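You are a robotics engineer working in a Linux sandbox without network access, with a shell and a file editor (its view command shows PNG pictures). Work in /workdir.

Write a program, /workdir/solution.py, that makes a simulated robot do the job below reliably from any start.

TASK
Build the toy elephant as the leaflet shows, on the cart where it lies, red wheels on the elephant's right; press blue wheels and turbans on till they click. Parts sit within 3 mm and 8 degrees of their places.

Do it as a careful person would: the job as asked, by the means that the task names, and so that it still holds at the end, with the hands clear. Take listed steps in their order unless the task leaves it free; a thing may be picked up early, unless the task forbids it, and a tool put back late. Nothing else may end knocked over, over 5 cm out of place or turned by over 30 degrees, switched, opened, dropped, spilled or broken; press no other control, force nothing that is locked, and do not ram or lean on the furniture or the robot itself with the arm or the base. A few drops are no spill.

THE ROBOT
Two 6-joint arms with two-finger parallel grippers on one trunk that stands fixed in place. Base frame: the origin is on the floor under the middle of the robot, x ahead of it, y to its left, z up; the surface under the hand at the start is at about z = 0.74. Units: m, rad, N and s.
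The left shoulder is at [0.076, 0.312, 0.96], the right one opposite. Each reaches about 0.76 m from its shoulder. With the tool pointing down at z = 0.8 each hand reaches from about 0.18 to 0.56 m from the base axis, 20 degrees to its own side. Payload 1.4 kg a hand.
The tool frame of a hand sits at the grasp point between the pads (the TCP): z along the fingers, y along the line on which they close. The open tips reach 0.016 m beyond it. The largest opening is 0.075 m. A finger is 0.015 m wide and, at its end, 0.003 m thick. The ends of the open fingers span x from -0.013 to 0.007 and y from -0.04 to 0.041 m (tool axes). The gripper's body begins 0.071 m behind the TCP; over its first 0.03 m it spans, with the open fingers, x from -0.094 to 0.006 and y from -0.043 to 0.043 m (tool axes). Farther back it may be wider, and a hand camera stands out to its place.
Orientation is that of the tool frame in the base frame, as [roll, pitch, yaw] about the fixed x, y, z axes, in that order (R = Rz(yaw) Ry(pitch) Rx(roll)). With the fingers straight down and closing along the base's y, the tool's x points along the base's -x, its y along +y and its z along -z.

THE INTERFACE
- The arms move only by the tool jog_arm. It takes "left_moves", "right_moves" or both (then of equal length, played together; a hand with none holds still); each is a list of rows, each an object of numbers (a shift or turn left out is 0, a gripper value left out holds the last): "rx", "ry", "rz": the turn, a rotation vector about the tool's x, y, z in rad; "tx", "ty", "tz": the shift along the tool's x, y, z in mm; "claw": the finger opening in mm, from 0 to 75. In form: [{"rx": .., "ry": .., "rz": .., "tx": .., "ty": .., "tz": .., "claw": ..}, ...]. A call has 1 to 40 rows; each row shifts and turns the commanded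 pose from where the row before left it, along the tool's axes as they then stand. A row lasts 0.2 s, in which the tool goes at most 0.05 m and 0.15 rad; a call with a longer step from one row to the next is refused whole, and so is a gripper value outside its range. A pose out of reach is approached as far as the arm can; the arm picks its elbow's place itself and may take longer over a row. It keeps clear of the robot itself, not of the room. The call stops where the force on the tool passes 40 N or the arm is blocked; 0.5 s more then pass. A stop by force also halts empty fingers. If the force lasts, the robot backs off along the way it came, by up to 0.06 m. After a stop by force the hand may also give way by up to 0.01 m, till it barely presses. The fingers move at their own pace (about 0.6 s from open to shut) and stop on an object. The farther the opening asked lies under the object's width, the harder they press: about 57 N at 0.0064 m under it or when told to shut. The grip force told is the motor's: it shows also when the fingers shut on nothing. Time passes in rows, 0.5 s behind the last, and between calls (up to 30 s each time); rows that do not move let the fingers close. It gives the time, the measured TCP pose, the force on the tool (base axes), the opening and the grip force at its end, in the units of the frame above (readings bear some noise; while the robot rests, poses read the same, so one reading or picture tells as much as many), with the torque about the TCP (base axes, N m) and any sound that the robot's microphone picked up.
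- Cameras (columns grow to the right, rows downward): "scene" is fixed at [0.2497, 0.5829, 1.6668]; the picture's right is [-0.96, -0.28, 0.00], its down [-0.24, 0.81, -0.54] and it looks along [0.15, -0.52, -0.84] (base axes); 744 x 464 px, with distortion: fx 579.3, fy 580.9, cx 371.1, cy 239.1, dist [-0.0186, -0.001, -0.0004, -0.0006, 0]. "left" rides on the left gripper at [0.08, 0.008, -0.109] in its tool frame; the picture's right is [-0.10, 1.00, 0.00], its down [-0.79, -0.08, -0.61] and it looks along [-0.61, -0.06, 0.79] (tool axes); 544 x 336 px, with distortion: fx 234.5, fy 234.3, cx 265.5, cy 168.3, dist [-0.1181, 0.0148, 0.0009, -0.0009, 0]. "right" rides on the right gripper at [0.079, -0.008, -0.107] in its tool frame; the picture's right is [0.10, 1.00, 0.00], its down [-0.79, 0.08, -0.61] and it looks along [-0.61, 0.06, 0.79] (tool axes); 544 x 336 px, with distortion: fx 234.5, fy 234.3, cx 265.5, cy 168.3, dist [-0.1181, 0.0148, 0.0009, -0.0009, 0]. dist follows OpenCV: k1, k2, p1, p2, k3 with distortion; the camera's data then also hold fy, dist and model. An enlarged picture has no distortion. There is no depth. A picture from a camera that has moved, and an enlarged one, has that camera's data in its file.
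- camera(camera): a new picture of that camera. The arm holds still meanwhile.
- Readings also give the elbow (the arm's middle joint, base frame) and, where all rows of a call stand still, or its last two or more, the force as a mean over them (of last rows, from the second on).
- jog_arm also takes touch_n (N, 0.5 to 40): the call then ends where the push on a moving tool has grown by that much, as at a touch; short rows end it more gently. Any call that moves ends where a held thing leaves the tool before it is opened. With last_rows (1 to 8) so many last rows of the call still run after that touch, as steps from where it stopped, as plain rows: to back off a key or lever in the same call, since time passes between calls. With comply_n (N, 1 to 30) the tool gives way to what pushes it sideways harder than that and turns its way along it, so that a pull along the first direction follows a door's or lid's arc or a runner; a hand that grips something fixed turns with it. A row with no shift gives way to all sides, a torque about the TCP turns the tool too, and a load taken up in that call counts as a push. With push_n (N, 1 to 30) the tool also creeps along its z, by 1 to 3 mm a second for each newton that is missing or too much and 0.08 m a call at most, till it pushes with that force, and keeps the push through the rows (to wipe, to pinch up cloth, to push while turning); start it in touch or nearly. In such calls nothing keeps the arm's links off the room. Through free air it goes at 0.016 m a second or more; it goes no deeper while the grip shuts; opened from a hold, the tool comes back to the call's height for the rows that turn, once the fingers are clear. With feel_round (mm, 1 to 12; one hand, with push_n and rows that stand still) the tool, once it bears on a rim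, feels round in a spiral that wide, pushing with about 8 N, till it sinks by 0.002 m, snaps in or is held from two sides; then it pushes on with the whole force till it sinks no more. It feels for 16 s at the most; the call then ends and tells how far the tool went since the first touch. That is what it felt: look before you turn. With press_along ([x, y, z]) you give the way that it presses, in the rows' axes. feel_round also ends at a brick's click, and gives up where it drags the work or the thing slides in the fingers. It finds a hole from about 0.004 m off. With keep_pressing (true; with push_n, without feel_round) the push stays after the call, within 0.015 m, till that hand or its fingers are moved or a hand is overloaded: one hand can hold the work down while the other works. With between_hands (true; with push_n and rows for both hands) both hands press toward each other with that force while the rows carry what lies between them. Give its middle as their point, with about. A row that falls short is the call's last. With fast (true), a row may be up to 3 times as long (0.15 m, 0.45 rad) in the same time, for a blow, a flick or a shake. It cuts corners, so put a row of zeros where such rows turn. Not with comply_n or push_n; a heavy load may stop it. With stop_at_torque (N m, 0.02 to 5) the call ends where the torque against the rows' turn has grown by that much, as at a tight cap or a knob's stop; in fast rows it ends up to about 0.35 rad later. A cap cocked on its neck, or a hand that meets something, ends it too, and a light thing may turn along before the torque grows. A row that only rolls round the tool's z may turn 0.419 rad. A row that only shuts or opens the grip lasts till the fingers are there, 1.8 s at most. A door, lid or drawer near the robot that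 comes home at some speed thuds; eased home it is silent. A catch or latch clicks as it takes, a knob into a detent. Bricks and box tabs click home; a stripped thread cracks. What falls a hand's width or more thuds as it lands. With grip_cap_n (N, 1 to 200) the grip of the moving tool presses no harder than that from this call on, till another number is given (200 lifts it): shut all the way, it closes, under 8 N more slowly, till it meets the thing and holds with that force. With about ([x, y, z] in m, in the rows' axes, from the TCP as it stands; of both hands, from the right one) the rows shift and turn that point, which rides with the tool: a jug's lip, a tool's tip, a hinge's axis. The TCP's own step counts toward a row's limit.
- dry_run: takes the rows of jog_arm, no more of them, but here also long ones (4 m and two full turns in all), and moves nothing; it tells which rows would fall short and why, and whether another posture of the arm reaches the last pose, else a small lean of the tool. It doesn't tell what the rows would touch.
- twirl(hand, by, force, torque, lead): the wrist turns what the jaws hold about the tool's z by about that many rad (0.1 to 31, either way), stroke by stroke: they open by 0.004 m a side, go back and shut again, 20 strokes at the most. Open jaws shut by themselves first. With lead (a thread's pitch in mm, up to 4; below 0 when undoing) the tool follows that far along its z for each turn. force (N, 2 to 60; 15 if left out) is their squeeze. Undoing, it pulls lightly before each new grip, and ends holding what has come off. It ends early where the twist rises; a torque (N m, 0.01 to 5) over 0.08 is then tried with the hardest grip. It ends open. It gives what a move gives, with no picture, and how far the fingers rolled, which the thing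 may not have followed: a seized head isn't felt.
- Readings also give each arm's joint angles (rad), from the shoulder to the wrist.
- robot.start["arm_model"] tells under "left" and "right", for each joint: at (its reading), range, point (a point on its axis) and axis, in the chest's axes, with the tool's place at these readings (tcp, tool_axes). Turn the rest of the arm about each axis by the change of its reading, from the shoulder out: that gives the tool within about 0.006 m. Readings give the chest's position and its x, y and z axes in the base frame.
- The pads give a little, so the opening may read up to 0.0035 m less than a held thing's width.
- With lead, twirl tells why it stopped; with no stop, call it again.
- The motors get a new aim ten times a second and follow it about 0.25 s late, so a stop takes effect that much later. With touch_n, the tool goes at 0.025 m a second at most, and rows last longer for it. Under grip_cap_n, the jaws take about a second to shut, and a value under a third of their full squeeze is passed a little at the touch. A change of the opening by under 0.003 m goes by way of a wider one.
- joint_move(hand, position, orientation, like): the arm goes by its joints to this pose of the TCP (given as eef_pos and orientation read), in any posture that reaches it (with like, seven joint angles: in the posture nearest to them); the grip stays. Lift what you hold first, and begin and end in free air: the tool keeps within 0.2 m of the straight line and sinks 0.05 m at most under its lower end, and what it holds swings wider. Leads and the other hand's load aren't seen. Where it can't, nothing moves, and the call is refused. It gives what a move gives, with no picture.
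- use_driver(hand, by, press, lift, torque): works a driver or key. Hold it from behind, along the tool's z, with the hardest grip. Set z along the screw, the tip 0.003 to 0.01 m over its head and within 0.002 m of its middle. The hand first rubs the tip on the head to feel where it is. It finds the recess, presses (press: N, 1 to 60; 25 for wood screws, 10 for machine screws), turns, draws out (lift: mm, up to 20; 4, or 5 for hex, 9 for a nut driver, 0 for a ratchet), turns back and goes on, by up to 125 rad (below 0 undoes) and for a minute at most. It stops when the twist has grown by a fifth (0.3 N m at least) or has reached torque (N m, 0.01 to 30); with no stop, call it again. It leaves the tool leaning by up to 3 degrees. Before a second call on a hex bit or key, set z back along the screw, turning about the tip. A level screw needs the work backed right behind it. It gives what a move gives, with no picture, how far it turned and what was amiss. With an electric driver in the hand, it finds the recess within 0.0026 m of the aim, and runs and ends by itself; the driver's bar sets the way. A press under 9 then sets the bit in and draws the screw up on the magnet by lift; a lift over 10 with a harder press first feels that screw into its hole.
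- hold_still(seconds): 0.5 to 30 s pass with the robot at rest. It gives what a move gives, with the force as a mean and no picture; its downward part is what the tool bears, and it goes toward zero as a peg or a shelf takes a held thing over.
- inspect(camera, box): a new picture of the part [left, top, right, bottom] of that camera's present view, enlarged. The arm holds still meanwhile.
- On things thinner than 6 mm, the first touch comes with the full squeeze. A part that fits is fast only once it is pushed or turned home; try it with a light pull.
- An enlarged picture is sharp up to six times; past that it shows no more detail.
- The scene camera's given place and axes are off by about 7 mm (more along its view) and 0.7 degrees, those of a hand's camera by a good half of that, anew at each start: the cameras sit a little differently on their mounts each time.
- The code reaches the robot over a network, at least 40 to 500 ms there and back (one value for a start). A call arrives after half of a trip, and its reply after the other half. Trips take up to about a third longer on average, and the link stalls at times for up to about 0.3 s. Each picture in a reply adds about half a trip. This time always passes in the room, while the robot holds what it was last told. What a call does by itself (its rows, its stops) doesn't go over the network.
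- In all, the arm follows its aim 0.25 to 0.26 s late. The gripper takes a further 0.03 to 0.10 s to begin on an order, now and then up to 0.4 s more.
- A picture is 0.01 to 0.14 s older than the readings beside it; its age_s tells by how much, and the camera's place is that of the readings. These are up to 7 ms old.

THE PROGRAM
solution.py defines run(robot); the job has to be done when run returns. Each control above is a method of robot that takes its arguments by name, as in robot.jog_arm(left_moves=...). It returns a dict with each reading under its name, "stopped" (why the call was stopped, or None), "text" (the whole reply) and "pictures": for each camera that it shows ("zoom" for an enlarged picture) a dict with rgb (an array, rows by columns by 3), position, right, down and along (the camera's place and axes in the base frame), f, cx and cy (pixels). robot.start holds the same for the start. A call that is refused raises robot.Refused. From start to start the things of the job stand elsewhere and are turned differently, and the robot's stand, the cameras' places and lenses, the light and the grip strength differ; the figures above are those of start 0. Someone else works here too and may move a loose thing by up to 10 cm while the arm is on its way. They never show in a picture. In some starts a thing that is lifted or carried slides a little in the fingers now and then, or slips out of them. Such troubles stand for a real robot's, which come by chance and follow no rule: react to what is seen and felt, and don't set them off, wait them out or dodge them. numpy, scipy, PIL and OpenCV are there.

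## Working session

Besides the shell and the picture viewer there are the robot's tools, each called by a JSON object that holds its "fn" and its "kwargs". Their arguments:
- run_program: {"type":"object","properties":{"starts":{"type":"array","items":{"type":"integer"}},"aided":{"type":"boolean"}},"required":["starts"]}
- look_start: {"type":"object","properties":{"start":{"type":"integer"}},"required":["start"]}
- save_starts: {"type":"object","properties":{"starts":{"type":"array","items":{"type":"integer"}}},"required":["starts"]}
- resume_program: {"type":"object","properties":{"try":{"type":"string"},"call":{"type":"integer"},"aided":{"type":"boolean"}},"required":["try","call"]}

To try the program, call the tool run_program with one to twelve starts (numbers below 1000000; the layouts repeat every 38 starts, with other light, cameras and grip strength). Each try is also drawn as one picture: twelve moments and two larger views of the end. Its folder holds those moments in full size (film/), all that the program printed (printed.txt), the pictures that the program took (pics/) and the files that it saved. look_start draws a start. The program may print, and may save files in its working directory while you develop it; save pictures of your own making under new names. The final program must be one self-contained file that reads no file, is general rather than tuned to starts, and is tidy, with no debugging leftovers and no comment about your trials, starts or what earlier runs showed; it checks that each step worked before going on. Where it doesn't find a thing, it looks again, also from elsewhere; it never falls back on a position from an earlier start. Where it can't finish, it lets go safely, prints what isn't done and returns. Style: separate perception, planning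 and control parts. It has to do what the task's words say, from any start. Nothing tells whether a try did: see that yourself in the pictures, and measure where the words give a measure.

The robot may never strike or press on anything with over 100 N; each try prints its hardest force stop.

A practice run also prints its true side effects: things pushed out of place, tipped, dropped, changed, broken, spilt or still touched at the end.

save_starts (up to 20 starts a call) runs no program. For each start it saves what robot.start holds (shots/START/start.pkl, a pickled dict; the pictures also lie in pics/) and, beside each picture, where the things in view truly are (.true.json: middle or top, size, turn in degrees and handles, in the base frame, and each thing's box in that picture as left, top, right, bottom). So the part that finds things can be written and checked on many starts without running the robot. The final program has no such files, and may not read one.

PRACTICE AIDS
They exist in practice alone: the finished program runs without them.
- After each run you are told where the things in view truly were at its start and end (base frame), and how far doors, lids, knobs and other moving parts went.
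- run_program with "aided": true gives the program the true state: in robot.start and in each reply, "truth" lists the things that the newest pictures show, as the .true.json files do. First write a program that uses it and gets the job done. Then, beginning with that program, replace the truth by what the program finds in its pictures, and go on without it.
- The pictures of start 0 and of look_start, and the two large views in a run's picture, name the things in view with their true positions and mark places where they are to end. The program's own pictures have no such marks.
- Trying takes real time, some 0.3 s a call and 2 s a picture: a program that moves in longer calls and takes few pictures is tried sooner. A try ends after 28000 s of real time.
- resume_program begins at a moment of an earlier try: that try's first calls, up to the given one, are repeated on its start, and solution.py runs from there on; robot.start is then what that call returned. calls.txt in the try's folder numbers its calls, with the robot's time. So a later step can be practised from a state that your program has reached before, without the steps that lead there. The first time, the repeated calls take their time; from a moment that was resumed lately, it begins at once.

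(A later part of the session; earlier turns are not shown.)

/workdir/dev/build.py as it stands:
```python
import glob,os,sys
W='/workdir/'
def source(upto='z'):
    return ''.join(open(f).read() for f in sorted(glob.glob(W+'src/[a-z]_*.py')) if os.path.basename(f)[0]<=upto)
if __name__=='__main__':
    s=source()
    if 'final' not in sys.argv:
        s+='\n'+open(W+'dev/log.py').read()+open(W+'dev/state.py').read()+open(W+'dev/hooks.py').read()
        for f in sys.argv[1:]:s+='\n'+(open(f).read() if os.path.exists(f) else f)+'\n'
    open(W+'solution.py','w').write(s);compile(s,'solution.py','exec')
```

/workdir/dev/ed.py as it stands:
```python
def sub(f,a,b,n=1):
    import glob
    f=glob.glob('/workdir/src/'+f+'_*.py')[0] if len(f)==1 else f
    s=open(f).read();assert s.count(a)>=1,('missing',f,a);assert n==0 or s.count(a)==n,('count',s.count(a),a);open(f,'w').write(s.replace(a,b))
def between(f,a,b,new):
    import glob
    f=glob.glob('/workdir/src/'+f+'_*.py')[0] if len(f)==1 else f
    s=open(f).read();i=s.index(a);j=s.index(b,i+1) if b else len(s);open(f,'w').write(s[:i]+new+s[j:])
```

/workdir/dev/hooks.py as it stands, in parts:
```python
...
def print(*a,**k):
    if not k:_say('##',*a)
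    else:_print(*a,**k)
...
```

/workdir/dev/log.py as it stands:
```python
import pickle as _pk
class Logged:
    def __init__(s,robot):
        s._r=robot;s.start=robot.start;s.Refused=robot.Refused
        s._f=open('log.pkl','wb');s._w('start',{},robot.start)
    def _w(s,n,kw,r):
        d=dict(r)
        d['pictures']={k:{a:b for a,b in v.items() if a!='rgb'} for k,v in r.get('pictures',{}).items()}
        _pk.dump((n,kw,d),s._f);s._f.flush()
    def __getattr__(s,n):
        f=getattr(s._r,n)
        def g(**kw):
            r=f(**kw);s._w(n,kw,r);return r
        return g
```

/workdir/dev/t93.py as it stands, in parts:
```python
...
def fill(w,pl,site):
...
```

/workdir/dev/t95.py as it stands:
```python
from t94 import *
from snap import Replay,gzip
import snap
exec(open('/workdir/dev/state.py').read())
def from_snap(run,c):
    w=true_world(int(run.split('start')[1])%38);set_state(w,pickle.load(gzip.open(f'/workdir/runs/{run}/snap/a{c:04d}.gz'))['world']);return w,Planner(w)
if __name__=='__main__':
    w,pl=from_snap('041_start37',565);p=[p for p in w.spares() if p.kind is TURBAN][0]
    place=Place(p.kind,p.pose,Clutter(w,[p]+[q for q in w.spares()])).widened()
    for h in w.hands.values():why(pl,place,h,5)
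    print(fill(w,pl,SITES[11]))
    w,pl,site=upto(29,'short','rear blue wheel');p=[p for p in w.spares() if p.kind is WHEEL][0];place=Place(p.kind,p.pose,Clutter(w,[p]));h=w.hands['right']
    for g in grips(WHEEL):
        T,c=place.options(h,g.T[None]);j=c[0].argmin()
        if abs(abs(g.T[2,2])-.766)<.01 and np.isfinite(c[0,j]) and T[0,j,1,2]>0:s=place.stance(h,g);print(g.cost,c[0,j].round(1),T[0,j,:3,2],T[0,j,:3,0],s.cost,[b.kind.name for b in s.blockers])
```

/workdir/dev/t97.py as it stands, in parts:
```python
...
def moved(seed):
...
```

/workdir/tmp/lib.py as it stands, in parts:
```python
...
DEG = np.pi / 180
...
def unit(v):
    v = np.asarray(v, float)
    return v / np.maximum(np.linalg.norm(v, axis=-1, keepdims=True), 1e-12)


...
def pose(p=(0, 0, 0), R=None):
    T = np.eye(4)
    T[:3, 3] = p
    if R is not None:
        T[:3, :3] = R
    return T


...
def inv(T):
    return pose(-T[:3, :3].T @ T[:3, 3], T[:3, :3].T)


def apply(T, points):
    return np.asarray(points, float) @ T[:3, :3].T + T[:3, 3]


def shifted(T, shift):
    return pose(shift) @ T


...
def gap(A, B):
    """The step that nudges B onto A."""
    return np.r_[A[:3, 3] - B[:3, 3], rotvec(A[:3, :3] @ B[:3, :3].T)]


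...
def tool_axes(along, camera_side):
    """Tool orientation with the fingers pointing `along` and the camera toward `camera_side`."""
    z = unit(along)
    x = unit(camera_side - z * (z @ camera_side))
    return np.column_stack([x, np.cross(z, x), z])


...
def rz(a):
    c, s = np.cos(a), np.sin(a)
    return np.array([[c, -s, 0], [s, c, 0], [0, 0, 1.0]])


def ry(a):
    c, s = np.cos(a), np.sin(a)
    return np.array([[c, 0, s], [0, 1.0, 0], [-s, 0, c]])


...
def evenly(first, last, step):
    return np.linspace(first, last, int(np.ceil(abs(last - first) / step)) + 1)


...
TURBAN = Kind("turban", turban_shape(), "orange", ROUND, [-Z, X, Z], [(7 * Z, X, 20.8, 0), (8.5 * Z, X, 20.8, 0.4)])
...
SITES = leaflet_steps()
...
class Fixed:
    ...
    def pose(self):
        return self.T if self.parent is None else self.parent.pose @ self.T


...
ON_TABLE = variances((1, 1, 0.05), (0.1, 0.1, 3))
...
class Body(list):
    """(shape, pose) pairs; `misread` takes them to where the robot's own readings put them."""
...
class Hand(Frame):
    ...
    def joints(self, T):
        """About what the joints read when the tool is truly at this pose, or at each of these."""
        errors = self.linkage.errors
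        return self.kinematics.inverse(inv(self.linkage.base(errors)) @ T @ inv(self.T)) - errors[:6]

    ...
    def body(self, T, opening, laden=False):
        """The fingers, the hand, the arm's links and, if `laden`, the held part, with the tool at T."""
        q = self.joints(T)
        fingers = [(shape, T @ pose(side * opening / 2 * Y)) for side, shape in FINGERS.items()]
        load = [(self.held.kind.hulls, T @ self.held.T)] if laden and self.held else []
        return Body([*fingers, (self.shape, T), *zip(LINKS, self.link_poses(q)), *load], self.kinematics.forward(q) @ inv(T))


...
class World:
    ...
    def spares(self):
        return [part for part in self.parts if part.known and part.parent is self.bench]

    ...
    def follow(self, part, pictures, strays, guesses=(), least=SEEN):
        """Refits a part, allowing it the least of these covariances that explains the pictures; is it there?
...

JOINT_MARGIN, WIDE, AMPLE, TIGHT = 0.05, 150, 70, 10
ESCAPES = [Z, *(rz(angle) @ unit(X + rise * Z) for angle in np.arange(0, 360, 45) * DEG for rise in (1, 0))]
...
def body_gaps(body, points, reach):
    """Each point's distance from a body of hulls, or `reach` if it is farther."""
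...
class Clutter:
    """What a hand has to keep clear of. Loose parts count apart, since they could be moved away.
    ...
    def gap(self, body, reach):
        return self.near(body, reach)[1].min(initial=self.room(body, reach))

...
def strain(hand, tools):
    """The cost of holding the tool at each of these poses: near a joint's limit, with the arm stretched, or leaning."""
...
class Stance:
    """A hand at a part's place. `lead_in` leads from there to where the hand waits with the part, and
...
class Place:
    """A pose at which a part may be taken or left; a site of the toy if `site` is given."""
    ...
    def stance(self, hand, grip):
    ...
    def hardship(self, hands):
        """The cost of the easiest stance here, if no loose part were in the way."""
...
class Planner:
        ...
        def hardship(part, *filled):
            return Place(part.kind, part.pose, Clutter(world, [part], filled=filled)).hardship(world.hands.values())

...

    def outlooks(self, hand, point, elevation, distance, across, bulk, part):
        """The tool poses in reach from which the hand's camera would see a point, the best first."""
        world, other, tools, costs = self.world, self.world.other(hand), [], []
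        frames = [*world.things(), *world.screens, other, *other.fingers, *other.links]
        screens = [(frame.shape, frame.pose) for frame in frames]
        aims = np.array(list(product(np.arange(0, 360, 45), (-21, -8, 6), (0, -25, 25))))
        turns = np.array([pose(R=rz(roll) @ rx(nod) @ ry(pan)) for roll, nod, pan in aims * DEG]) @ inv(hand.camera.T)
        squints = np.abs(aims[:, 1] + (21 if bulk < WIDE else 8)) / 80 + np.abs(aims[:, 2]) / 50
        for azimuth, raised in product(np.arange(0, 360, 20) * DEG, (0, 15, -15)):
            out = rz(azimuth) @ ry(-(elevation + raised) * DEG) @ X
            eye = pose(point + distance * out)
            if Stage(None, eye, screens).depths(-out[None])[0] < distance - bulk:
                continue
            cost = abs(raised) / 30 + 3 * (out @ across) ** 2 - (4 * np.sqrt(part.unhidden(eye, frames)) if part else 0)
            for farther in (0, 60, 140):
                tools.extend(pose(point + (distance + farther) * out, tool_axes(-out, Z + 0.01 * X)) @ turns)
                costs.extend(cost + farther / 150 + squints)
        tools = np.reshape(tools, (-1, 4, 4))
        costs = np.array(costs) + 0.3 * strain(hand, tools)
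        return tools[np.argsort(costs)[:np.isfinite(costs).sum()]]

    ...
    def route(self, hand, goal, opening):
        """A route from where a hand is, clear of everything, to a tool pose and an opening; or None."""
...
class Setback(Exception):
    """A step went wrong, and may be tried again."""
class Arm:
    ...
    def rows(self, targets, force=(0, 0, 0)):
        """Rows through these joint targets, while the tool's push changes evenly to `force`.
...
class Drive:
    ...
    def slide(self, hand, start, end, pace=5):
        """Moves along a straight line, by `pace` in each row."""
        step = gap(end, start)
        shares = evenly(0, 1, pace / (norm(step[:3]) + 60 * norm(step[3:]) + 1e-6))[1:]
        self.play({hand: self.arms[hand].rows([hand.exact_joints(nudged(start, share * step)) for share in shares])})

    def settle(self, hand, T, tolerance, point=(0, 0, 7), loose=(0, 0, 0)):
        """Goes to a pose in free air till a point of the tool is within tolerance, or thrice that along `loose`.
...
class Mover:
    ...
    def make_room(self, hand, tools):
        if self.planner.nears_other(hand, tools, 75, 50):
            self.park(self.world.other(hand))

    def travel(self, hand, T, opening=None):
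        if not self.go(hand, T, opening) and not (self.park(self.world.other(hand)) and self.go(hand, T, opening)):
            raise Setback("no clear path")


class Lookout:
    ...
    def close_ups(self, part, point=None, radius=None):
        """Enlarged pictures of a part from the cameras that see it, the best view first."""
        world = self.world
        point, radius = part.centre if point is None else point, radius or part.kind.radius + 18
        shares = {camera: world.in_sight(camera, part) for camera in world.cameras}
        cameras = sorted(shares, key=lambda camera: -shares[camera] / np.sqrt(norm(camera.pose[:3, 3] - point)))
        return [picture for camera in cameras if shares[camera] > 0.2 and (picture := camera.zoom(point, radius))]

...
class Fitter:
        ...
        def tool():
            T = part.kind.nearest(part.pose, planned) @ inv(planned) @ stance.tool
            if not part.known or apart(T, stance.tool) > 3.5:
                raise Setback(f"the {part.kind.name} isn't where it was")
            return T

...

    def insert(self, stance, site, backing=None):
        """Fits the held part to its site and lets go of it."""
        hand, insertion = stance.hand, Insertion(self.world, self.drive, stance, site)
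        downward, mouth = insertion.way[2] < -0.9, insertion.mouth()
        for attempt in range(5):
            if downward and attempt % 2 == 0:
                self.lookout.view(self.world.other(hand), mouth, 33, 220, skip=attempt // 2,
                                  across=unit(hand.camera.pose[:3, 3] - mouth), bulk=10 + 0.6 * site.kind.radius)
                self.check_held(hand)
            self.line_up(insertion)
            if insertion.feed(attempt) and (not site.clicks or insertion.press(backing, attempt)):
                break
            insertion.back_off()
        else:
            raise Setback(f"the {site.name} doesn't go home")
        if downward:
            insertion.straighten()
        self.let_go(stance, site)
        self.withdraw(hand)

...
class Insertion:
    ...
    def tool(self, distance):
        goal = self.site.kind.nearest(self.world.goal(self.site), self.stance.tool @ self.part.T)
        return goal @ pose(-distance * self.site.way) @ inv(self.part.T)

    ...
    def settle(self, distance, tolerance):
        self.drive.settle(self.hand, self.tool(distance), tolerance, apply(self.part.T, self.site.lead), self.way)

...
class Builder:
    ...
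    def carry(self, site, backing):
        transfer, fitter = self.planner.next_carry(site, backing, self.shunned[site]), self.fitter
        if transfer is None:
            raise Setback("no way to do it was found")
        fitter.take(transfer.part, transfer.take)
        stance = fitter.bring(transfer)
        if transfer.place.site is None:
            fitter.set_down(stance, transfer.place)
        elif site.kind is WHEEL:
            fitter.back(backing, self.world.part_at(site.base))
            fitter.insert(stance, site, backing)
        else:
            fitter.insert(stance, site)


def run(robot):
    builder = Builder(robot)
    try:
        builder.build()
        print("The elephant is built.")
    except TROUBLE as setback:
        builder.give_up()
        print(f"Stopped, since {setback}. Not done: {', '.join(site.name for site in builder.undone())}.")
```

```bash
cd /workdir; cat src/f_world.py
```

```text
# ======================================================================
# Perception: the hands, the cameras and the parts, and how to find them
# ======================================================================

FAINT, SEEN, SURE = 0.3, 0.48, 0.66
ON_TABLE = variances((1, 1, 0.05), (0.1, 0.1, 3))
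SLIGHTLY, GUESSED, DISPLACED = variances(0.15, 0.2), variances(0.5, 1), variances(3, 5)


def camera_pose(data):
    u, _, v = np.linalg.svd(np.column_stack([data["right"], data["down"], data["along"]]))
    return pose(1000 * np.array(data["position"]), u @ v)


def tool_reading(reply, hand):
    return pose(1000 * np.array(reply[hand + "_eef_pos"]),
                Rotation.from_euler("xyz", reply[hand + "_orientation"]).as_matrix())


class Body(list):
    """(shape, pose) pairs; `misread` takes them to where the robot's own readings put them."""

    def __init__(self, pieces, misread=pose()):
        super().__init__(pieces)
        self.misread = misread


class Camera(Frame):
    def __init__(self, robot, name, belief, T, covariance, parent=None):
        super().__init__(belief, T, covariance, parent)
        self.robot, self.name = robot, name
        self.first = Picture(robot.start["pictures"][name], self)

    def shoot(self):
        return Picture(self.robot.camera(camera=self.name)["pictures"][self.name], self)

    def box(self, point, radius):
        """The part of the view that holds this ball, or None if it lies outside."""
        seen, size = apply(inv(self.pose), point), self.first.size
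        middle = self.first.project(seen)
        if seen[2] < 30 or not self.first.contains(middle):
            return None
        half = np.clip(radius * self.first.focal[0] / seen[2] / size[1], 1 / 12, 1 / 2) * size
        middle = np.clip(middle, half, size - half)
        return [int(round(v)) for v in (*(middle - half), *(middle + half))]

    def zoom(self, point, radius):
        box = self.box(point, radius)
        return box and Picture(self.robot.inspect(camera=self.name, box=box)["pictures"]["zoom"], self)


class Hand(Frame):
    """The true tool frame of an arm, with all that rides on it; `engaged` is its stance while it is close to the work."""

    def __init__(self, robot, name, belief):
        self.name, self.kinematics = name, Kinematics(name)
        self.linkage = Linkage(belief, self.kinematics)
        super().__init__(belief, pose((0.4, 0, -1)), variances(0.4, 0.1), self.linkage, hand_shape(SIDE[name]))
        mount = inv(tool_reading(robot.start, name)) @ camera_pose(robot.start["pictures"][name])
        self.camera = Camera(robot, name, belief, mount, variances(3.2, 0.25), self)
        self.fingers = [Fixed(pose(), self, shape) for shape in FINGERS.values()]
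        self.links = [Fixed(pose(), None, shape) for shape in LINKS]
        self.opening, self.held, self.engaged = 75.0, None, None

    def read(self, q, sense, opening):
        self.linkage.read(q, sense)
        self.opening = opening
        for finger, side in zip(self.fingers, FINGERS):
            finger.T = pose(side * opening / 2 * Y)
        for link, T in zip(self.links, self.link_poses(q)):
            link.T = T

    def joints(self, T):
        """About what the joints read when the tool is truly at this pose, or at each of these."""
        errors = self.linkage.errors
        return self.kinematics.inverse(inv(self.linkage.base(errors)) @ T @ inv(self.T)) - errors[:6]

    def exact_joints(self, T):
        q, linkage = self.joints(T), self.linkage
        return q + linkage.errors[:6] - linkage.bend(linkage.errors, self.kinematics.gravity(q)) - linkage.slack

    def tool_at(self, q):
        errors = self.linkage.errors
        return self.linkage.base(errors) @ self.kinematics.forward(q + errors[:6]) @ self.T

    def margin(self, T):
        return self.kinematics.margin(self.joints(T))

    def link_poses(self, q):
        errors = self.linkage.errors
        base, (_, points, axes) = self.linkage.base(errors), self.kinematics.chain(q + errors[:6])
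        return [base @ pose(a, tool_axes(b - a, axes[1])) for a, b in zip(points[1:4], points[2:5])]

    def body(self, T, opening, laden=False):
        """The fingers, the hand, the arm's links and, if `laden`, the held part, with the tool at T."""
        q = self.joints(T)
        fingers = [(shape, T @ pose(side * opening / 2 * Y)) for side, shape in FINGERS.items()]
        load = [(self.held.kind.hulls, T @ self.held.T)] if laden and self.held else []
        return Body([*fingers, (self.shape, T), *zip(LINKS, self.link_poses(q)), *load], self.kinematics.forward(q) @ inv(T))


class Holder(Fixed):
    def __init__(self, bench, shape):
        super().__init__(pose(), bench, shape)
        self.points = surface_points(shape, 4)


class Part(Frame):
    """It is `known` while its pose is; once fitted it has a `site`, and is `approved` when found to sit well there."""

    def __init__(self, belief, kind, parent, T=None, covariance=ON_TABLE):
        super().__init__(belief, pose() if T is None else T, covariance, parent, kind.shape)
        self.kind, self.points, self.known = kind, kind.points, T is not None
        self.site, self.approved = None, False

    @property
    def centre(self):
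        return apply(self.pose, self.kind.centre)

    @property
    def doubt(self):
        return max(self.spread(self.kind.centre + end * self.kind.radius * Z) for end in (-0.7, 0.7))

    def unhidden(self, eye, frames):
        """The share of it that is seen from the pose `eye`, among these frames."""
        rays = unit(apply(self.pose, self.points[::len(self.points) // 40]) - eye[:3, 3])
        stage = Stage(None, eye, [(frame.shape, frame.pose) for frame in frames])
        return float(np.mean(stage.cast(rays)[0] == frames.index(self)))


class World:
    """All that is believed about the room. The frame `bench` carries the holders and whatever lies on the table."""

    def __init__(self, robot):
        belief = self.belief = Belief()
        self.hands = {name: Hand(robot, name, belief) for name in HANDS}
        self.scene = Camera(robot, "scene", belief, camera_pose(robot.start["pictures"]["scene"]), variances(7, 0.6))
        self.cameras = [self.scene, *(hand.camera for hand in self.hands.values())]
        self.bench = Frame(belief, pose(), variances(0, 0))
        self.holders = [Holder(self.bench, shape) for shape in holder_shapes()]
        self.cart = Part(belief, CART, self.bench, pose(), variances((0.5, 0.5, 0.05), (0.05, 0.05, 0.4)))
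        self.parts = [Part(belief, kind, self.bench, T, variances((0.5, 0.5, 0.2), 0.7)) for kind, T in RACKED]
        self.parts += [Part(belief, kind, self.bench) for kind in LOOSE_KINDS]
        self.leaflet = Frame(belief, pose((220, -10, 0)), variances((25, 60, 1), (0, 0.3, 5)), self.bench, [LEAFLET])
        self.screens = [self.leaflet, Fixed(pose(), None, TRUNK)]

    def things(self):
        roots = [part for part in (self.cart, *self.parts) if part.known and part.site is None]
        return [*self.holders, *(kin for part in roots for kin in self.family(part))]

    def missing(self):
        return [part for part in self.parts if not part.known]

    def spares(self):
        return [part for part in self.parts if part.known and part.parent is self.bench]

    def present(self):
        arms = [frame for hand in self.hands.values() for frame in (hand, *hand.fingers, *hand.links)]
        return [*self.things(), *self.screens, *arms]

    def other(self, hand):
        return next(other for other in self.hands.values() if other is not hand)

    def part_at(self, site):
        """The part that fills a site; the cart is the base of all, and what has clicked goes with its base."""
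        if site is None:
            return self.cart
        base = self.part_at(site.base)
        return next((part for part in self.parts if part.parent is base and (part.site is site or site.clicks)), None)

    def count_fitted(self, part, site):
        """Counts a part as fitted. One that has clicked is home beyond doubt, though its base may have given way."""
        base = self.part_at(site.base)
        part.hand_to(base, variances(*site.play))
        part.site, part.approved = site, site.clicks
        if site.clicks:
            part.T = part.kind.nearest(site.T, part.T)
            base.loosen(variances(*site.base.play))

    def unfit(self, part):
        """Counts a part as a spare one again."""
        part.hand_to(self.bench, 4 * SLIGHTLY)
        part.site, part.approved = None, False

    def lose(self, part):
        """Counts a part as missing, and with it all that merely stood on it."""
        for child in self.parts:
            if child.parent is part and not child.site.clicks:
                self.lose(child)
        self.unfit(part)
        part.known = False

    def lies_loose(self, thing):
        """Is this a spare part that doesn't sit in a rack?"""
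        return thing in self.parts and thing.parent is self.bench and all(
            apart(kind.nearest(T, thing.T), thing.T) > 12 for kind, T in RACKED if kind is thing.kind)

    def free_racks(self, kind):
        return [T for racked, T in RACKED if racked is kind and all(
            norm(gap(part.pose, self.bench.pose @ T)[:3]) > 30
            for part in self.parts if part.known and part.parent is self.bench)]

    def goal(self, site):
        """Where the part of a site belongs, as the toy stands now."""
        base = self.part_at(site.base)
        return (self.goal(site.base) if base is None else base.pose) @ site.T

    def stage(self, picture):
        stage = Stage(picture, picture.mount.pose, [(frame.shape, frame.pose) for frame in self.present()])
        if picture.gain is None:
            stage.expose()
        return stage

    def in_sight(self, camera, part):
        """The share of a part that a camera should see."""
        return 0.0 if camera.box(part.centre, 1) is None else part.unhidden(camera.pose, self.present())

    def family(self, part):
        """A part with all that has been fitted to it."""
        return [part, *(kin for child in self.parts if child.parent is part for kin in self.family(child))]

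    def fit(self, pictures, sought=()):
        """Fits all known things; the sought ones may be well off, and are searched for in the first picture."""
        things = self.things()
        steady = [thing for thing in things if thing not in sought and not isinstance(thing.parent, Hand)]
        searches = [(picture, steady) for picture in pictures] + [(pictures[0], sought)]
        return self.belief.fit(pictures, self.present(), things, searches)

    def observe(self, pictures):
        fit = self.fit(pictures)
        if any(o.support > SEEN and len(o.points) > 25 for _, o, _ in fit.views):
            self.belief.adopt(fit)
        return fit

    def trial(self, part, pictures, stray, guess=None):
        """A fit that allows the part this much more covariance, around a guessed pose if one is given."""
        prior, T = self.belief.P.copy(), part.T
        part.loosen(stray)
        part.T = T if guess is None else guess
        fit = self.fit(pictures, self.family(part))
        fit.x[part.slots] = gap(nudged(part.T, fit.x[part.slots]), T)
        self.belief.P, part.T = prior, T
        return fit

    def follow(self, part, pictures, strays, guesses=(), least=SEEN):
        """Refits a part, allowing it the least of these covariances that explains the pictures; is it there?

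        Other guesses of its pose are tried first, and each picture that dissents gets its turn to lead the search.
        """
        if not pictures:
            return False
        family = self.family(part)

        def better(fit, rival):
            """A rival gains nothing by merely hiding edges that are faint."""
            shown = min(1, rival.extent(*family) / max(fit.extent(*family), 1))
            return rival if rival.accord(*family) * np.sqrt(shown) > fit.accord(*family) + 0.02 else fit

        trials = [self.trial(part, pictures, GUESSED, T) for T in guesses if apart(T, part.T) > 2.5]
        best = reduce(better, trials + [self.trial(part, pictures, stray) for stray in strays])
        for outline in best.outlines(part):
            if outline.picture is not pictures[0] and outline.support < SEEN and len(outline.points) > 12:
                reordered = sorted(pictures, key=lambda picture: picture is not outline.picture)
                best = better(best, self.trial(part, reordered, strays[-1]))
        if self.lies_loose(part):
            best = self.best_roll(part, pictures, best)
        if best.best_support(part) < least or best.refutes(part):
            return False
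        self.belief.adopt(best)
        return True

    def best_roll(self, part, pictures, best):
        """The best fit of a part that might lie on another face; the usual one has the benefit of the doubt."""
        found = nudged(part.T, best.x[part.slots])
        for T in (found @ roll for roll in part.kind.rolls):
            rival = self.trial(part, pictures, ON_TABLE, T)
            more, lead = np.subtract(rival.tally(part), best.tally(part))
            if more > 0 and lead > (-0.1 if T[2, 2] > 0.9 else 0.13):
                best = rival
        return best

    def find_bench(self, picture):
        """Searches a picture for the cart and the racks around it."""
        spots, rated = np.array(list(product(np.arange(-50, 50, 8), repeat=2))), []
        for middle in product(np.arange(300, 601, 100), np.arange(-200, 301, 100)):
            self.bench.put(pose((*middle, TABLE)), variances(0, 0), None)
            picture.gain = None
            outlines = self.stage(picture).outlines(range(len(self.things()))).values()
            steps = np.c_[spots, np.zeros((len(spots), 4))]
            scores = sum((o.rate(steps, o.T[:3, 3], 2 + 3 * o.scale, 30) for o in outlines), np.zeros(len(steps)))
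            rated.append((scores.max(), *(middle + spots[scores.argmax()])))
        for _, x, y in sorted(rated, reverse=True)[:3]:
            self.bench.put(pose((x, y, TABLE)), variances((12, 12, 1), (0.1, 0.1, 2)), None)
            picture.gain = None
            fit = self.fit([picture])
            if fit.support(*self.things()) > SEEN and fit.count(*self.things()) > 150:
                self.belief.adopt(fit)
                return True
        return False

    def align(self, frames, picture):
        """Searches a picture for frames that move as one, and refits them alone; were they found?"""
        fit = self.belief.fit([picture], self.present(), frames, [(picture, frames)])
        if fit.support(*frames) > SEEN:
            self.belief.adopt(fit)
        return fit.support(*frames) > SEEN

    def patches(self, picture, kind):
        """Patches of a kind's paint that no known thing explains: (place on the bench, rays), likeliest first."""
        stage, eye = self.stage(picture), picture.mount.pose[:3, 3]
        tint = np.max([picture.tinted(paint) for paint in kind.paints], 0)
        rows, columns = np.nonzero(tint)
        rays = picture.sight(np.c_[columns, rows])
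        height = apply(self.bench.pose @ kind.rests[0][0], kind.centre)[2]
        distances = (height - eye[2]) / np.minimum(rays[:, 2], -0.01)
        spots = apply(inv(self.bench.pose), eye + rays * distances[:, None])[:, :2]
        free = ((WORK_AREA[0] < spots) & (spots < WORK_AREA[1])).all(1)
        free[free] = stage.cast(rays[free])[0] < 0
        mask = np.zeros(tint.shape, np.uint8)
        mask[rows[free], columns[free]] = 1
        mask &= cv2.blur(mask.astype(np.float32), (3, 3)) > 0.5
        labels = (cv2.connectedComponents(cv2.dilate(mask, np.ones((5, 5))))[1] * mask)[rows, columns]
        found = []
        for label in np.flatnonzero(np.bincount(labels, minlength=1)[1:] >= 8) + 1:
            i = np.flatnonzero(labels == label)
            size = norm(distances[i]) / picture.focal[0] / kind.radius
            if 0.2 < size < 3.5:
                thin, long = np.linalg.eigvalsh(np.cov(rows[i], columns[i])) + 0.1
                merit = 3 * tint[rows[i], columns[i]].mean() - abs(np.log(size)) - 0.3 * np.log(long / thin)
                found.append((merit, spots[i].mean(0), rays[i[::len(i) // 60 + 1]]))
        return [(spot, rays) for _, spot, rays in sorted(found, key=lambda item: -item[0])]

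    def guesses(self, part, picture, spot, rest, period):
        """Poses on the bench near a spot in which the part would best fit a picture, with their scores."""
        self.stage(picture)
        kind, bench, rated = part.kind, self.bench.pose, []
        near = [(thing.shape, thing.pose) for thing in self.present()]
        stray = variances((3 + 0.2 * kind.radius) * (X + Y), 10 * (period > 1) * Z)
        for yaw in np.arange(0, period - 0.01, 22.5 * DEG):
            T = bench @ pose((*spot, 0), rz(yaw)) @ rest
            outline = Stage(picture, picture.mount.pose, [(part.shape, T), *near]).outlines([0], 80).get(0)
            if outline is not None and len(outline.points) > 25:
                pivot = apply(T, kind.centre)
                step, score = best_nudge([outline], pivot, stray, 120)
                rated.append((score, inv(bench) @ shifted(turn(step[3:], pivot) @ T, step[:3])))
        return sorted(rated, key=lambda item: -item[0])

    def find(self, part, picture, rests, most=4):
        """Looks for a part in a wide picture, and takes the likeness that enlarged ones bear out best."""
        likenesses = []
        for spot, rays in self.patches(picture, part.kind)[:most]:
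            likenesses += self.likenesses(part, picture, spot, rays, rests)
            if any(merit > SURE for merit, _, _ in likenesses):
                break
        if likenesses:
            _, fit, T = max(likenesses, key=lambda item: item[0])
            part.put(T, 4 * ON_TABLE, self.bench)
            part.known = True
            self.belief.adopt(fit)
        return part.known

    def likenesses(self, part, picture, spot, rays, rests):
        """(merit, fit, pose) for each pose in which a missing part would explain a patch."""
        kind, found = part.kind, []
        close = picture.mount.zoom(apply(self.bench.pose @ pose((*spot, 0)) @ rests[0][0], kind.centre), kind.radius + 20)
        rated = [self.guesses(part, close, spot, *rest) for rest in rests if close]
        for score, T in (guess for guesses in rated for guess in guesses[:3 if len(rests) == 1 else 2]):
            part.put(T, 4 * ON_TABLE, self.bench)
            part.known = True
            if score > 0.2 and np.mean(self.stage(picture).cast(rays)[0] >= 0) > 0.55:
                fit = self.fit([close])
                foreign = any(zone.distance(apply(T, kind.centre[None]))[0] < 10 for zone in NEIGHBOURS)
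                if fit.best_support(part) > (SURE if foreign else SEEN):
                    found.append((fit.best_support(part) - 0.08 * (kind.rest_like(T) is not kind.rests[0]), fit, T))
            part.known = False
        return found

    def unexplained(self, picture, kind):
        """Which pixels show a kind's paint where another colour of the table or the kit is due."""
        stage, hues = self.stage(picture), picture.toned(0.7)[..., :3]
        mask = np.any([picture.tinted(paint) for paint in kind.paints], 0)
        owners, due = stage.cast(picture.sight(np.argwhere(mask)[:, ::-1]))
        usual, *sought = (np.linalg.norm(hues[mask] - tone(np.minimum(colour * picture.gain, 255))[..., :3], axis=1)
                          for colour in (due, *0.8 * COLOURS[kind.paints]))
        mask[mask] = (owners < len(self.things())) & (np.min(sought, 0) + 0.2 < usual)
        return mask

    def sightings(self, kind, point):
        """Yields the spots in the air round a point where two cameras or more see a kind's paint unexplained."""
        grid = point + np.moveaxis(np.mgrid[-180:181:6, -150:151:6, 3:230:6], 0, -1).reshape(61, -1, 3)
        votes = []
        for picture in [camera.shoot() for camera in self.cameras]:
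            eye = picture.mount.pose
            blur = 0.4 * kind.radius * picture.focal[0] / norm(point - eye[:3, 3])
            density = cv2.GaussianBlur(self.unexplained(picture, kind).astype(np.float32), (0, 0), blur)
            pixels = picture.project(apply(inv(eye), grid))
            votes.append(lookup(density, pixels) * picture.contains(pixels))
        least, second, most = np.sort(votes, 0)
        merit = np.sqrt(second * most) * (1 + least)
        while merit.max() > 0.12:
            spot = grid[merit == merit.max()][0]
            merit[np.linalg.norm(grid - spot, axis=2) < kind.radius + 10] = 0
            yield spot

    def find_anyhow(self, part, spot):
        """Looks from all sides for a missing part that lies near a spot in any attitude; is it there?"""
        kind, rated = part.kind, []
        pictures = [picture for camera in self.cameras if (picture := camera.zoom(spot, 1.3 * kind.radius + 20))]
        near, stray = [(thing.shape, thing.pose) for thing in self.present()], variances(2 + 0.15 * kind.radius, 11)
        for picture in pictures:
            self.stage(picture)
        for R in kind.attitudes():
            T = pose(spot - R @ kind.points.mean(0), R)
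            outlines = [outline for picture in pictures for outline in
                        Stage(picture, picture.mount.pose, [(part.shape, T), *near]).outlines([0], 50).values()]
            if len(outlines) > 1:
                step, score = best_nudge(outlines, spot, stray, 120)
                rated.append((score, inv(self.bench.pose) @ shifted(turn(step[3:], spot) @ T, step[:3])))
        fits = []
        part.known = True
        for _, T in sorted(rated, key=lambda item: -item[0])[:8]:
            part.put(T, DISPLACED, self.bench)
            fits.append((self.fit(pictures, [part]), T))
        fit, T = max(fits, key=lambda item: item[0].accord(part), default=(None, None))
        part.known = fit is not None and fit.support(part) > SEEN and fit.count(part) > 60
        if part.known:
            part.T = T
            self.belief.adopt(fit)
        return part.known
```

```bash
cd /workdir; cp -r src tmp/src_041b; cat > tmp/e.py <<'E'
from ed import *
sub('g','''    def outlooks(self, hand,''','''    def shove(self, part):
        """A stance from which the fingertips can push a part that they can't grip, by `lead_in`, to where they can."""
        hands, clutter, kind = self.world.hands.values(), Clutter(self.world, [part]), part.kind
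        if np.isfinite(Place(kind, part.pose, clutter).hardship(hands)):
            return None
        for length in (30, 55, 80):
            stances = []
            for angle in np.arange(0, 360, 30) * DEG:
                shifts = np.outer(evenly(0, length, 10), self.world.bench.pose[:3, :3] @ rz(angle) @ X)
                poses = [shifted(part.pose, shift) for shift in shifts]
                free = all(clutter.gap(Body([(kind.hulls, shifted(T, 2 * Z))]), 1) > 0 for T in poses[1:])
                if free and Place(kind, poses[-2], clutter).hardship(hands) < 6:
                    stances += [self.pushing(hand, part, clutter, shifts) for hand in hands]
            if any(stance.hand for stance in stances):
                return min(stances, key=lambda stance: stance.cost)
        return None

    @staticmethod
    def pushing(hand, part, clutter, shifts):
        """The best stance just behind a part's foot, from which the fingertips alone would push it through these shifts."""
        own, way, best = apply(part.pose, part.points), unit(shifts[-1]), Stance(np.inf)
        low = own[:, 2] < own[:, 2].min() + 16
        middle = (own[low].min(0) + own[low].max(0)) / 2
        tip = middle - (((middle - own[low]) @ way).max() + 11) * way
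        angles = np.array(list(product(range(0, 360, 30), (6, 18, 30, 44), range(0, 360, 15)))) * DEG
        tools = np.array([pose(tip, rz(yaw) @ ry(np.pi - lean) @ rz(roll)) for yaw, lean, roll in angles]) @ pose(-12 * Z)
        costs = np.maximum(strain(hand, tools), strain(hand, shifted(tools, shifts[-1])))
        costs += 2 * np.sin(2 * np.arccos(tools[:, :3, 1] @ way)) ** 2
        for i in np.argsort(costs)[:400]:
            if costs[i] + 0.3 < best.cost:
                gaps = body_gaps(hand.body(tools[i], AJAR), own, 12)
                room = min(clutter.gap(hand.body(shifted(tools[i], shift), AJAR), 6) for shift in (*shifts[::2], shifts[-1]))
                cost = costs[i] + (6 - room) / 2
                if min(room, gaps.min()) > 1.5 and low[gaps.argmin()] and cost < best.cost:
                    best = Stance(cost, hand, None, tools[i], AJAR, shifts[-1], 0 * Z)
        return best

    def outlooks(self, hand,''')
sub('g','JOINT_MARGIN, WIDE, AMPLE, TIGHT = 0.05, 150, 70, 10','JOINT_MARGIN, WIDE, AMPLE, TIGHT, AJAR = 0.05, 150, 70, 10, 7')
sub('j','''    def insert(self, stance, site, backing=None):''','''    def shove(self, part, stance):
        """Pushes a part along the table with the fingertips."""
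        drive, hand, end = self.drive, stance.hand, shifted(stance.tool, stance.lead_in)
        self.mover.make_room(hand, stance.tools())
        self.mover.travel(hand, stance.tool, stance.opening)
        drive.settle(hand, stance.tool, 1)
        drive.slide(hand, stance.tool, end, 2)
        drive.slide(hand, end, shifted(end, -12 * unit(stance.lead_in)), 3)
        part.T = inv(self.world.bench.pose) @ shifted(part.pose, stance.lead_in - 4 * unit(stance.lead_in))
        part.known = self.world.follow(part, self.lookout.close_ups(part), (25 * ON_TABLE,))

    def insert(self, stance, site, backing=None):''')
sub('k','''            raise Setback("no way to do it was found")
        fitter.take''','''            return self.dislodge(site)
        fitter.take''')
sub('k','''            fitter.insert(stance, site)

''','''            fitter.insert(stance, site)

    def dislodge(self, site):
        """Pushes a part out of a corner in which it can't be gripped, if possible one that the site calls for."""
        for part in sorted(filter(self.world.lies_loose, self.world.spares()), key=lambda part: part.kind is not site.kind):
            if stance := self.planner.shove(part):
                return self.fitter.shove(part, stance)
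        raise Setback("no way to do it was found")

''')
E
PYTHONPATH=dev python tmp/e.py; python dev/build.py; cd dev; cat > t99.py <<'E'
from t97 import *
from t95 import from_snap
def go(w,pl,p,site):
    for it in range(3):
        t0=time.time();s=pl.shove(p)
        if not s:print('no shove',f'{time.time()-t0:.0f}s');break
        print(f'{time.time()-t0:.0f}s',s.hand.name,round(s.cost,1),s.lead_in,'z',s.tool[:3,2],'x',s.tool[:3,0],(s.hand.joints(s.tool)/DEG).round())
        r=pl.route(s.hand,s.tool,s.opening);print('route',r and (r.leaving,len(r.path),r.opening,r.arriving))
        p.T=inv(w.bench.pose)@shifted(p.pose,s.lead_in-4*unit(s.lead_in))
    print(fill(w,pl,site))
w,pl=from_snap('041_start37',565);p=[p for p in w.spares() if p.kind is TURBAN][0];go(w,pl,p,SITES[11])
for s in (27,52,86):
    w,pl,p,sites,tag=moved(s);print(tag);go(w,pl,p,sites[0])
E
timeout 500 python t99.py; grep FAIL ../tmp/m1.txt; wc -l ../tmp/m1.txt; cat ../tmp/p2.txt | cut -c1-400
```

```text
no shove 294s
['**FAIL**']
27 L0 [433.  80.] turban [151. -27.] d13 r609
no shove 56s
['**FAIL**']
52 L36 [533. 180.] turban [164. -47.] d30 r681
no shove 5s
['**FAIL**']
86 L36 [533. 180.] turban [180. -72.] d57 r702
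no shove 2s
['**FAIL**']
27 L0 [433.  80.] turban [151. -27.] d13 r609 2s **FAIL**
52 L36 [533. 180.] turban [164. -47.] d30 r681 1s **FAIL**
86 L36 [533. 180.] turban [180. -72.] d57 r702 1s **FAIL**
159 ../tmp/m1.txt
32 [2063] [583. -20.] 116s clear-rid:l0.2w18e65(20,20)> clear-gua:r0.7w18e62(35,35)>[11s] ele:l11.0w28e42!(50s,50) ear:r23.9w23e43!(-78s,-90)>[17s] par:r5.4w8e67!(-29,100) gua:r27.6w18e104!(-40,50)>[9s] gua:r5.6w16e49!(-15,75)[8s]
36 [1938] [533. 180.] 114s clear-ele:l1.0w28e60(40,40)> clear-tur:l6.4w21e57!(40,40)> b0.8whe:l28.9w47e60!(21,20)>[12s] clear-gua:l0.4w18e70(30,30)>[15s] b0.8whe:r5.7w47e46!(-29,-50)[10s] ear:r9.5w7e50!(61s,60) rid:r5.0w16e57!(60,60) tur:l5.1w21e42!(50,50)[5s]
29 [1763] [483. 180.] 89s clear-ele:l0.6w28e56(-20,-20)> b0.7whe:r9.3w47e37!(40,46)[7s] tur:r6.0w21e50!(50,50)[6s] par:r7.1w8e61!(49,49)>
21 [1792] [483. 180.] 145s clear-ele:l1.4w28e59(50,50)> clear-ele:r0.0w28e70(-0,0)>[16s] b0.7whe:r12.6w47e35!(40,46)[9s] clear-par:r0.1w8e67(15,9)>
35 [1860] [533. 130.] 122s clear-ele:l1.0w28e59(40,40)> clear-rid:l2.9w18e51(45,45)>[5s] clear-par:r0.0w8e73(-1,-1)>[13s] b0.8whe:r5.8w47e63!(-29,-50)[13s] ear:r7.3w7e54!(61s,60) rid:r5.6w16e48!(60,60)
25 [1595] [533. 130.] 103s clear-sad:l0.0w39e69(0,0)> ele:l5.0w9e55!(60,60) ear:r7.3w7e54!(61s,60) par:r6.1w8e71!(-30,100)[6s] gua:r6.3w16e43!(60,60)[5s]
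31 [1785] [533.  30.] 148s clear-par:r0.4w8e74(29,29)>[10s] ear:r7.5w7e51!(61s,60) gua:l5.3w16e53!(60,60)[10s] gua:r5.0w16e53!(60,60)[5s]/workdir/tmp/lib.py:2179: RuntimeWarning: invalid value encountered in arccos
  costs += 2 * np.sin(2 * np.arccos(tools[:, :3, 1] @ way)) ** 2
```

```bash
cd /workdir/dev; cat > t100.py <<'E'
from t97 import *
from t95 import from_snap
def go(w,pl,part):
    hands, clutter, kind = w.hands.values(), Clutter(w, [part]), part.kind
    print(part.T[:3,3],[(q.kind.name,q.T[:2,3].round()) for q in w.spares()])
    for length in (30,55):
        for angle in np.arange(0, 360, 30) * DEG:
            shifts = np.outer(evenly(0, length, 10), w.bench.pose[:3, :3] @ rz(angle) @ X)
            poses = [shifted(part.pose, shift) for shift in shifts]
            free = all(clutter.gap(Body([(kind.hulls, shifted(T, 2 * Z))]), 1) > 0 for T in poses[1:])
            t0=time.time();hs=Place(kind, poses[-2], clutter).hardship(hands) if free else None
            print(length,round(angle/DEG),free,hs,f'{time.time()-t0:.1f}s')
            if free and hs<6 and round(angle/DEG)%90==0:
                own, way = apply(part.pose, part.points), unit(shifts[-1])
                low = own[:, 2] < own[:, 2].min() + 16
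                middle = (own[low].min(0) + own[low].max(0)) / 2
                tip = middle - (((middle - own[low]) @ way).max() + 11) * way
                angles = np.array(list(product(range(0, 360, 30), (6, 18, 30, 44), range(0, 360, 15)))) * DEG
                tools = np.array([pose(tip, rz(yaw) @ ry(np.pi - lean) @ rz(roll)) for yaw, lean, roll in angles]) @ pose(-12 * Z)
                for hand in hands:
                    costs = np.maximum(strain(hand, tools), strain(hand, shifted(tools, shifts[-1])));rows=[];t0=time.time()
                    for i in np.flatnonzero(np.isfinite(costs)):
                        room=min(clutter.gap(hand.body(shifted(tools[i], shift), AJAR), 6) for shift in (shifts[0], shifts[-1]))
                        rows.append((room,i))
                    for room,i in sorted(rows,reverse=True)[:3]:print('    ',hand.name,len(rows),f'{time.time()-t0:.0f}s room {room:.1f} own {body_gaps(hand.body(tools[i], AJAR), own, 12).min():.1f} c{costs[i]:.1f}',tools[i,:3,2],tools[i,:3,0])
w,pl=from_snap('041_start37',565);p=[p for p in w.spares() if p.kind is TURBAN][0];go(w,pl,p)
w,pl,p,sites,tag=moved(27);print(tag);go(w,pl,p)
E
timeout 300 python t100.py
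```

```text
[-139.04   11.28    0.06] [('parasol', array([ -26., -237.])), ('guard', array([ 171., -222.])), ('guard', array([-171.,  -21.])), ('turban', array([-139.,   11.]))]
30 0 True inf 4.6s
30 30 True inf 4.1s
30 60 True inf 4.1s
30 90 True inf 4.1s
30 120 True 0.5924684862683077 2.0s
30 150 True 1.0794883009735234 4.8s
30 180 True 1.498895270263756 6.3s
     left 763 5s room -5.1 own 4.2 c0.2 [-0.   -0.5  -0.87] [-0.   -0.87  0.5 ]
     left 763 5s room -5.4 own 1.2 c0.4 [ 0.43 -0.25 -0.87] [ 0.06  0.97 -0.25]
     left 763 5s room -5.5 own 3.7 c1.1 [-0.   -0.5  -0.87] [ 0.26 -0.84  0.48]
     right 314 2s room -5.4 own -0.1 c0.8 [ 0.5   0.   -0.87] [ 0.22 -0.97  0.13]
     right 314 2s room -5.4 own 2.6 c0.2 [ 0.27  0.15 -0.95] [ 0.02 -0.99 -0.15]
     right 314 2s room -5.4 own -1.3 c0.2 [ 0.15  0.27 -0.95] [ 0.71 -0.7  -0.08]
30 210 False None 0.0s
30 240 False None 0.0s
30 270 True inf 4.1s
30 300 True inf 4.6s
30 330 True inf 4.8s
55 0 True inf 5.8s
55 30 False None 0.0s
55 60 True 1.0520640930573628 3.0s
55 90 True 0.22442671925723873 0.1s
     left 731 4s room 0.6 own 2.7 c0.4 [ 0.25 -0.43 -0.87] [ 0.06  0.9  -0.43]
     left 731 4s room 0.4 own -2.4 c0.9 [ 0.25 -0.43 -0.87] [-0.06 -0.9   0.43]
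     left 731 4s room 0.1 own 4.3 c0.2 [ 0.27 -0.15 -0.95] [ 0.02  0.99 -0.15]
     right 249 1s room -0.2 own 0.3 c0.2 [ 0.15  0.27 -0.95] [ 0.51 -0.84 -0.15]
     right 249 1s room -0.6 own 0.3 c0.8 [ 0.27  0.15 -0.95] [ 0.27 -0.96 -0.08]
     right 249 1s room -0.8 own 1.7 c0.3 [ 0.15  0.27 -0.95] [ 0.02 -0.96 -0.27]
55 120 True 0.22442671925723873 0.1s
55 150 True 0.22011460375810876 0.1s
55 180 True 0.15260358222717274 0.5s
     left 733 4s room -5.1 own 4.2 c0.2 [-0.   -0.5  -0.87] [-0.   -0.87  0.5 ]
     left 733 4s room -5.7 own 2.7 c0.5 [ 0.25 -0.43 -0.87] [ 0.06  0.9  -0.43]
     left 733 4s room -5.8 own 2.0 c0.1 [ 0.27 -0.15 -0.95] [-0.23  0.95 -0.22]
     right 304 1s room -5.4 own 2.6 c0.2 [ 0.27  0.15 -0.95] [ 0.02 -0.99 -0.15]
     right 304 1s room -5.5 own 1.2 c0.4 [ 0.43  0.25 -0.87] [ 0.06 -0.97 -0.25]
     right 304 1s room -5.8 own 2.6 c0.1 [ 0.15  0.27 -0.95] [ 0.28 -0.94 -0.22]
55 210 False None 0.0s
55 240 False None 0.0s
55 270 True 1.2540299218735318 5.3s
     left 737 5s room 0.6 own 2.7 c0.4 [ 0.25 -0.43 -0.87] [ 0.06  0.9  -0.43]
     left 737 5s room -0.3 own 4.5 c1.3 [ 0.25 -0.43 -0.87] [-0.06 -0.9   0.43]
     left 737 5s room -0.5 own 1.0 c0.2 [ 0.27 -0.15 -0.95] [ 0.02  0.99 -0.15]
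     right 289 1s room 0.6 own 2.7 c0.3 [ 0.25  0.43 -0.87] [ 0.06 -0.9  -0.43]
     right 289 1s room 0.2 own -0.4 c0.5 [ 0.35  0.6  -0.72] [-0.12 -0.73 -0.67]
     right 289 1s room -0.4 own 4.3 c0.5 [ 0.27  0.15 -0.95] [ 0.02 -0.99 -0.15]
55 300 True inf 4.8s
55 330 True inf 6.0s
27 L0 [433.  80.] turban [151. -27.] d13 r609
[151.42 -26.85   0.  ] [('parasol', array([ 76., -60.])), ('guard', array([-165., -223.])), ('guard', array([-174., -289.])), ('turban', array([151., -27.]))]
30 0 True 3.284987658737111 0.3s
     left 135 1s room -6.4 own 2.1 c9.1 [-0.   -0.5  -0.87] [ 0.5   0.75 -0.43]
     left 135 1s room -6.6 own 4.7 c6.9 [ 0.27 -0.15 -0.95] [ 0.02  0.99 -0.15]
     left 135 1s room -6.7 own 3.9 c8.3 [ 0.15 -0.27 -0.95] [ 0.28  0.94 -0.22]
     right 59 0s room 1.3 own 1.1 c1.5 [ 0.35  0.6  -0.72] [-0.87  0.5  -0.  ]
     right 59 0s room 0.4 own 2.0 c1.9 [ 0.35  0.6  -0.72] [-0.93  0.32 -0.18]
     right 59 0s room 0.3 own 0.6 c1.2 [ 0.35  0.6  -0.72] [-0.74  0.64  0.18]
30 30 True 7.34114236794321 0.3s
30 60 True inf 0.4s
30 90 True inf 0.5s
30 120 True inf 0.6s
30 150 True inf 0.7s
30 180 True inf 0.7s
30 210 True inf 0.6s
30 240 True 2.2519784267100764 0.4s
30 270 True 1.4376584730191908 0.6s
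     left 139 1s room -0.5 own 4.0 c2.1 [ 0.25 -0.43 -0.87] [-0.92  0.18 -0.35]
     left 139 1s room -3.4 own 2.6 c1.8 [ 0.25 -0.43 -0.87] [-0.81  0.4  -0.43]
     left 139 1s room -4.0 own 2.2 c6.8 [ 0.15 -0.27 -0.95] [-0.51 -0.84  0.15]
     right 53 0s room -0.7 own -2.4 c1.5 [ 0.35  0.6  -0.72] [-0.87  0.5  -0.  ]
     right 53 0s room -0.8 own -2.0 c1.9 [ 0.35  0.6  -0.72] [-0.93  0.32 -0.18]
     right 53 0s room -3.6 own -1.1 c2.2 [ 0.35  0.6  -0.72] [-0.93  0.12 -0.35]
30 300 True 1.2866797942047539 0.4s
30 330 True 1.8376005592659075 0.3s
55 0 False None 0.0s
55 30 True 1.4225083648888832 0.2s
55 60 True 2.105500716749575 0.5s
55 90 True inf 0.5s
55 120 True inf 1.0s
55 150 True inf 1.5s
55 180 False None 0.0s
55 210 True inf 1.0s
55 240 True 1.081422280483106 1.1s
55 270 True 1.0761870824083464 0.5s
     left 117 1s room -3.4 own 2.6 c8.3 [ 0.25 -0.43 -0.87] [-0.81  0.4  -0.43]
     left 117 1s room -4.6 own 3.8 c3.1 [ 0.15 -0.27 -0.95] [-0.28 -0.94  0.22]
     left 117 1s room -5.6 own 2.0 c4.5 [ 0.25 -0.43 -0.87] [-0.64  0.6  -0.48]
     right 52 0s room -0.7 own -2.4 c1.5 [ 0.35  0.6  -0.72] [-0.87  0.5  -0.  ]
     right 52 0s room -0.8 own -2.0 c1.9 [ 0.35  0.6  -0.72] [-0.93  0.32 -0.18]
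     right 52 0s room -3.6 own -1.1 c2.2 [ 0.35  0.6  -0.72] [-0.93  0.12 -0.35]
55 300 True 1.2633303104873823 0.4s
55 330 True 2.4027702666480257 0.3s
```

```bash
cd /workdir; cat > tmp/e.py <<'E'
from ed import *
between('g','    def shove(self, part):','    def outlooks(self, hand,','''    def shove(self, part):
        """A stance from which the fingertips can push a part that they can't grip, by `lead_in`, to where they can."""
        hands, clutter, kind = self.world.hands.values(), Clutter(self.world, [part]), part.kind
        if np.isfinite(Place(kind, part.pose, clutter).hardship(hands)):
            return None
        for length, angle, hand in product((30, 55, 80), np.arange(0, 360, 30) * DEG, hands):
            shifts = np.outer(evenly(0, length, 10), self.world.bench.pose[:3, :3] @ rz(angle) @ X)
            poses = [shifted(part.pose, shift) for shift in shifts]
            if all(clutter.gap(Body([(kind.hulls, shifted(T, 2 * Z))]), 1) > 0 for T in poses[1:]):
                stance = self.pushing(hand, part, clutter, shifts)
                if stance.hand and Place(kind, poses[-2], clutter).hardship(hands) < 6:
                    return stance
        return None

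    @staticmethod
    def pushing(hand, part, clutter, shifts):
        """The best stance just behind a part's foot, from which the fingertips alone would push it through these shifts."""
        own, way, best = apply(part.pose, part.points), unit(shifts[-1]), Stance(np.inf)
        low = own[:, 2] < own[:, 2].min() + 16
        middle = (own[low].min(0) + own[low].max(0)) / 2
        tip = middle - (((middle - own[low]) @ way).max() + 11) * way
        angles = np.array(list(product(range(0, 360, 20), range(6, 50, 8), range(0, 360, 90), (-15, 0, 15)))) * DEG
        tools = np.array([pose(tip, tool_axes(rz(yaw) @ ry(lean) @ -Z, rz(roll + skew) @ way)) @ pose(-14 * Z)
                          for yaw, lean, roll, skew in angles])
        costs = np.maximum(strain(hand, tools), strain(hand, shifted(tools, shifts[-1]))) + 2 * np.abs(angles[:, 3])
        for i in np.argsort(costs):
            if costs[i] + 0.3 >= best.cost:
                break
            gaps = body_gaps(hand.body(tools[i], AJAR), own, 12)
            if gaps.min() > 1.5 and low[gaps.argmin()] and clutter.gap(hand.body(tools[i], AJAR), 2) > 1:
                room = min(clutter.gap(hand.body(shifted(tools[i], shift), AJAR), 6) for shift in shifts)
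                if room > 1 and (cost := costs[i] + (6 - room) / 2) < best.cost:
                    best = Stance(cost, hand, None, tools[i], AJAR, shifts[-1], 0 * Z)
        return best

''')
E
PYTHONPATH=dev python tmp/e.py; python dev/build.py; cd dev; timeout 400 python t99.py
```

```text
74s left 2.1 [-0.3  55.   -0.01] z [ 0.23 -0.08 -0.97] x [ 0.01  1.   -0.08] [ 52.  20. 138.   3.  97. -44.]
route (array([0., 0., 0.]), 32, 38.6, array([ 15.  ,  -5.46, -64.04]))
no shove 0s
['tur:l1.2w21(-5,-5)e149,77']
27 L0 [433.  80.] turban [151. -27.] d13 r609
1s right 3.9 [30.  0.  0.] z [ 0.36  0.62 -0.69] x [-0.93  0.24 -0.27] [26. 67. 67.  5. 66. 45.]
route (array([0., 0., 0.]), 34, 75, array([  0.  ,  33.94, -33.94]))
no shove 0s
['tur:r4.4w21(45,45)e45,76']
52 L36 [533. 180.] turban [164. -47.] d30 r681
no shove 4s
['**FAIL**']
86 L36 [533. 180.] turban [180. -72.] d57 r702
no shove 3s
['**FAIL**']
```

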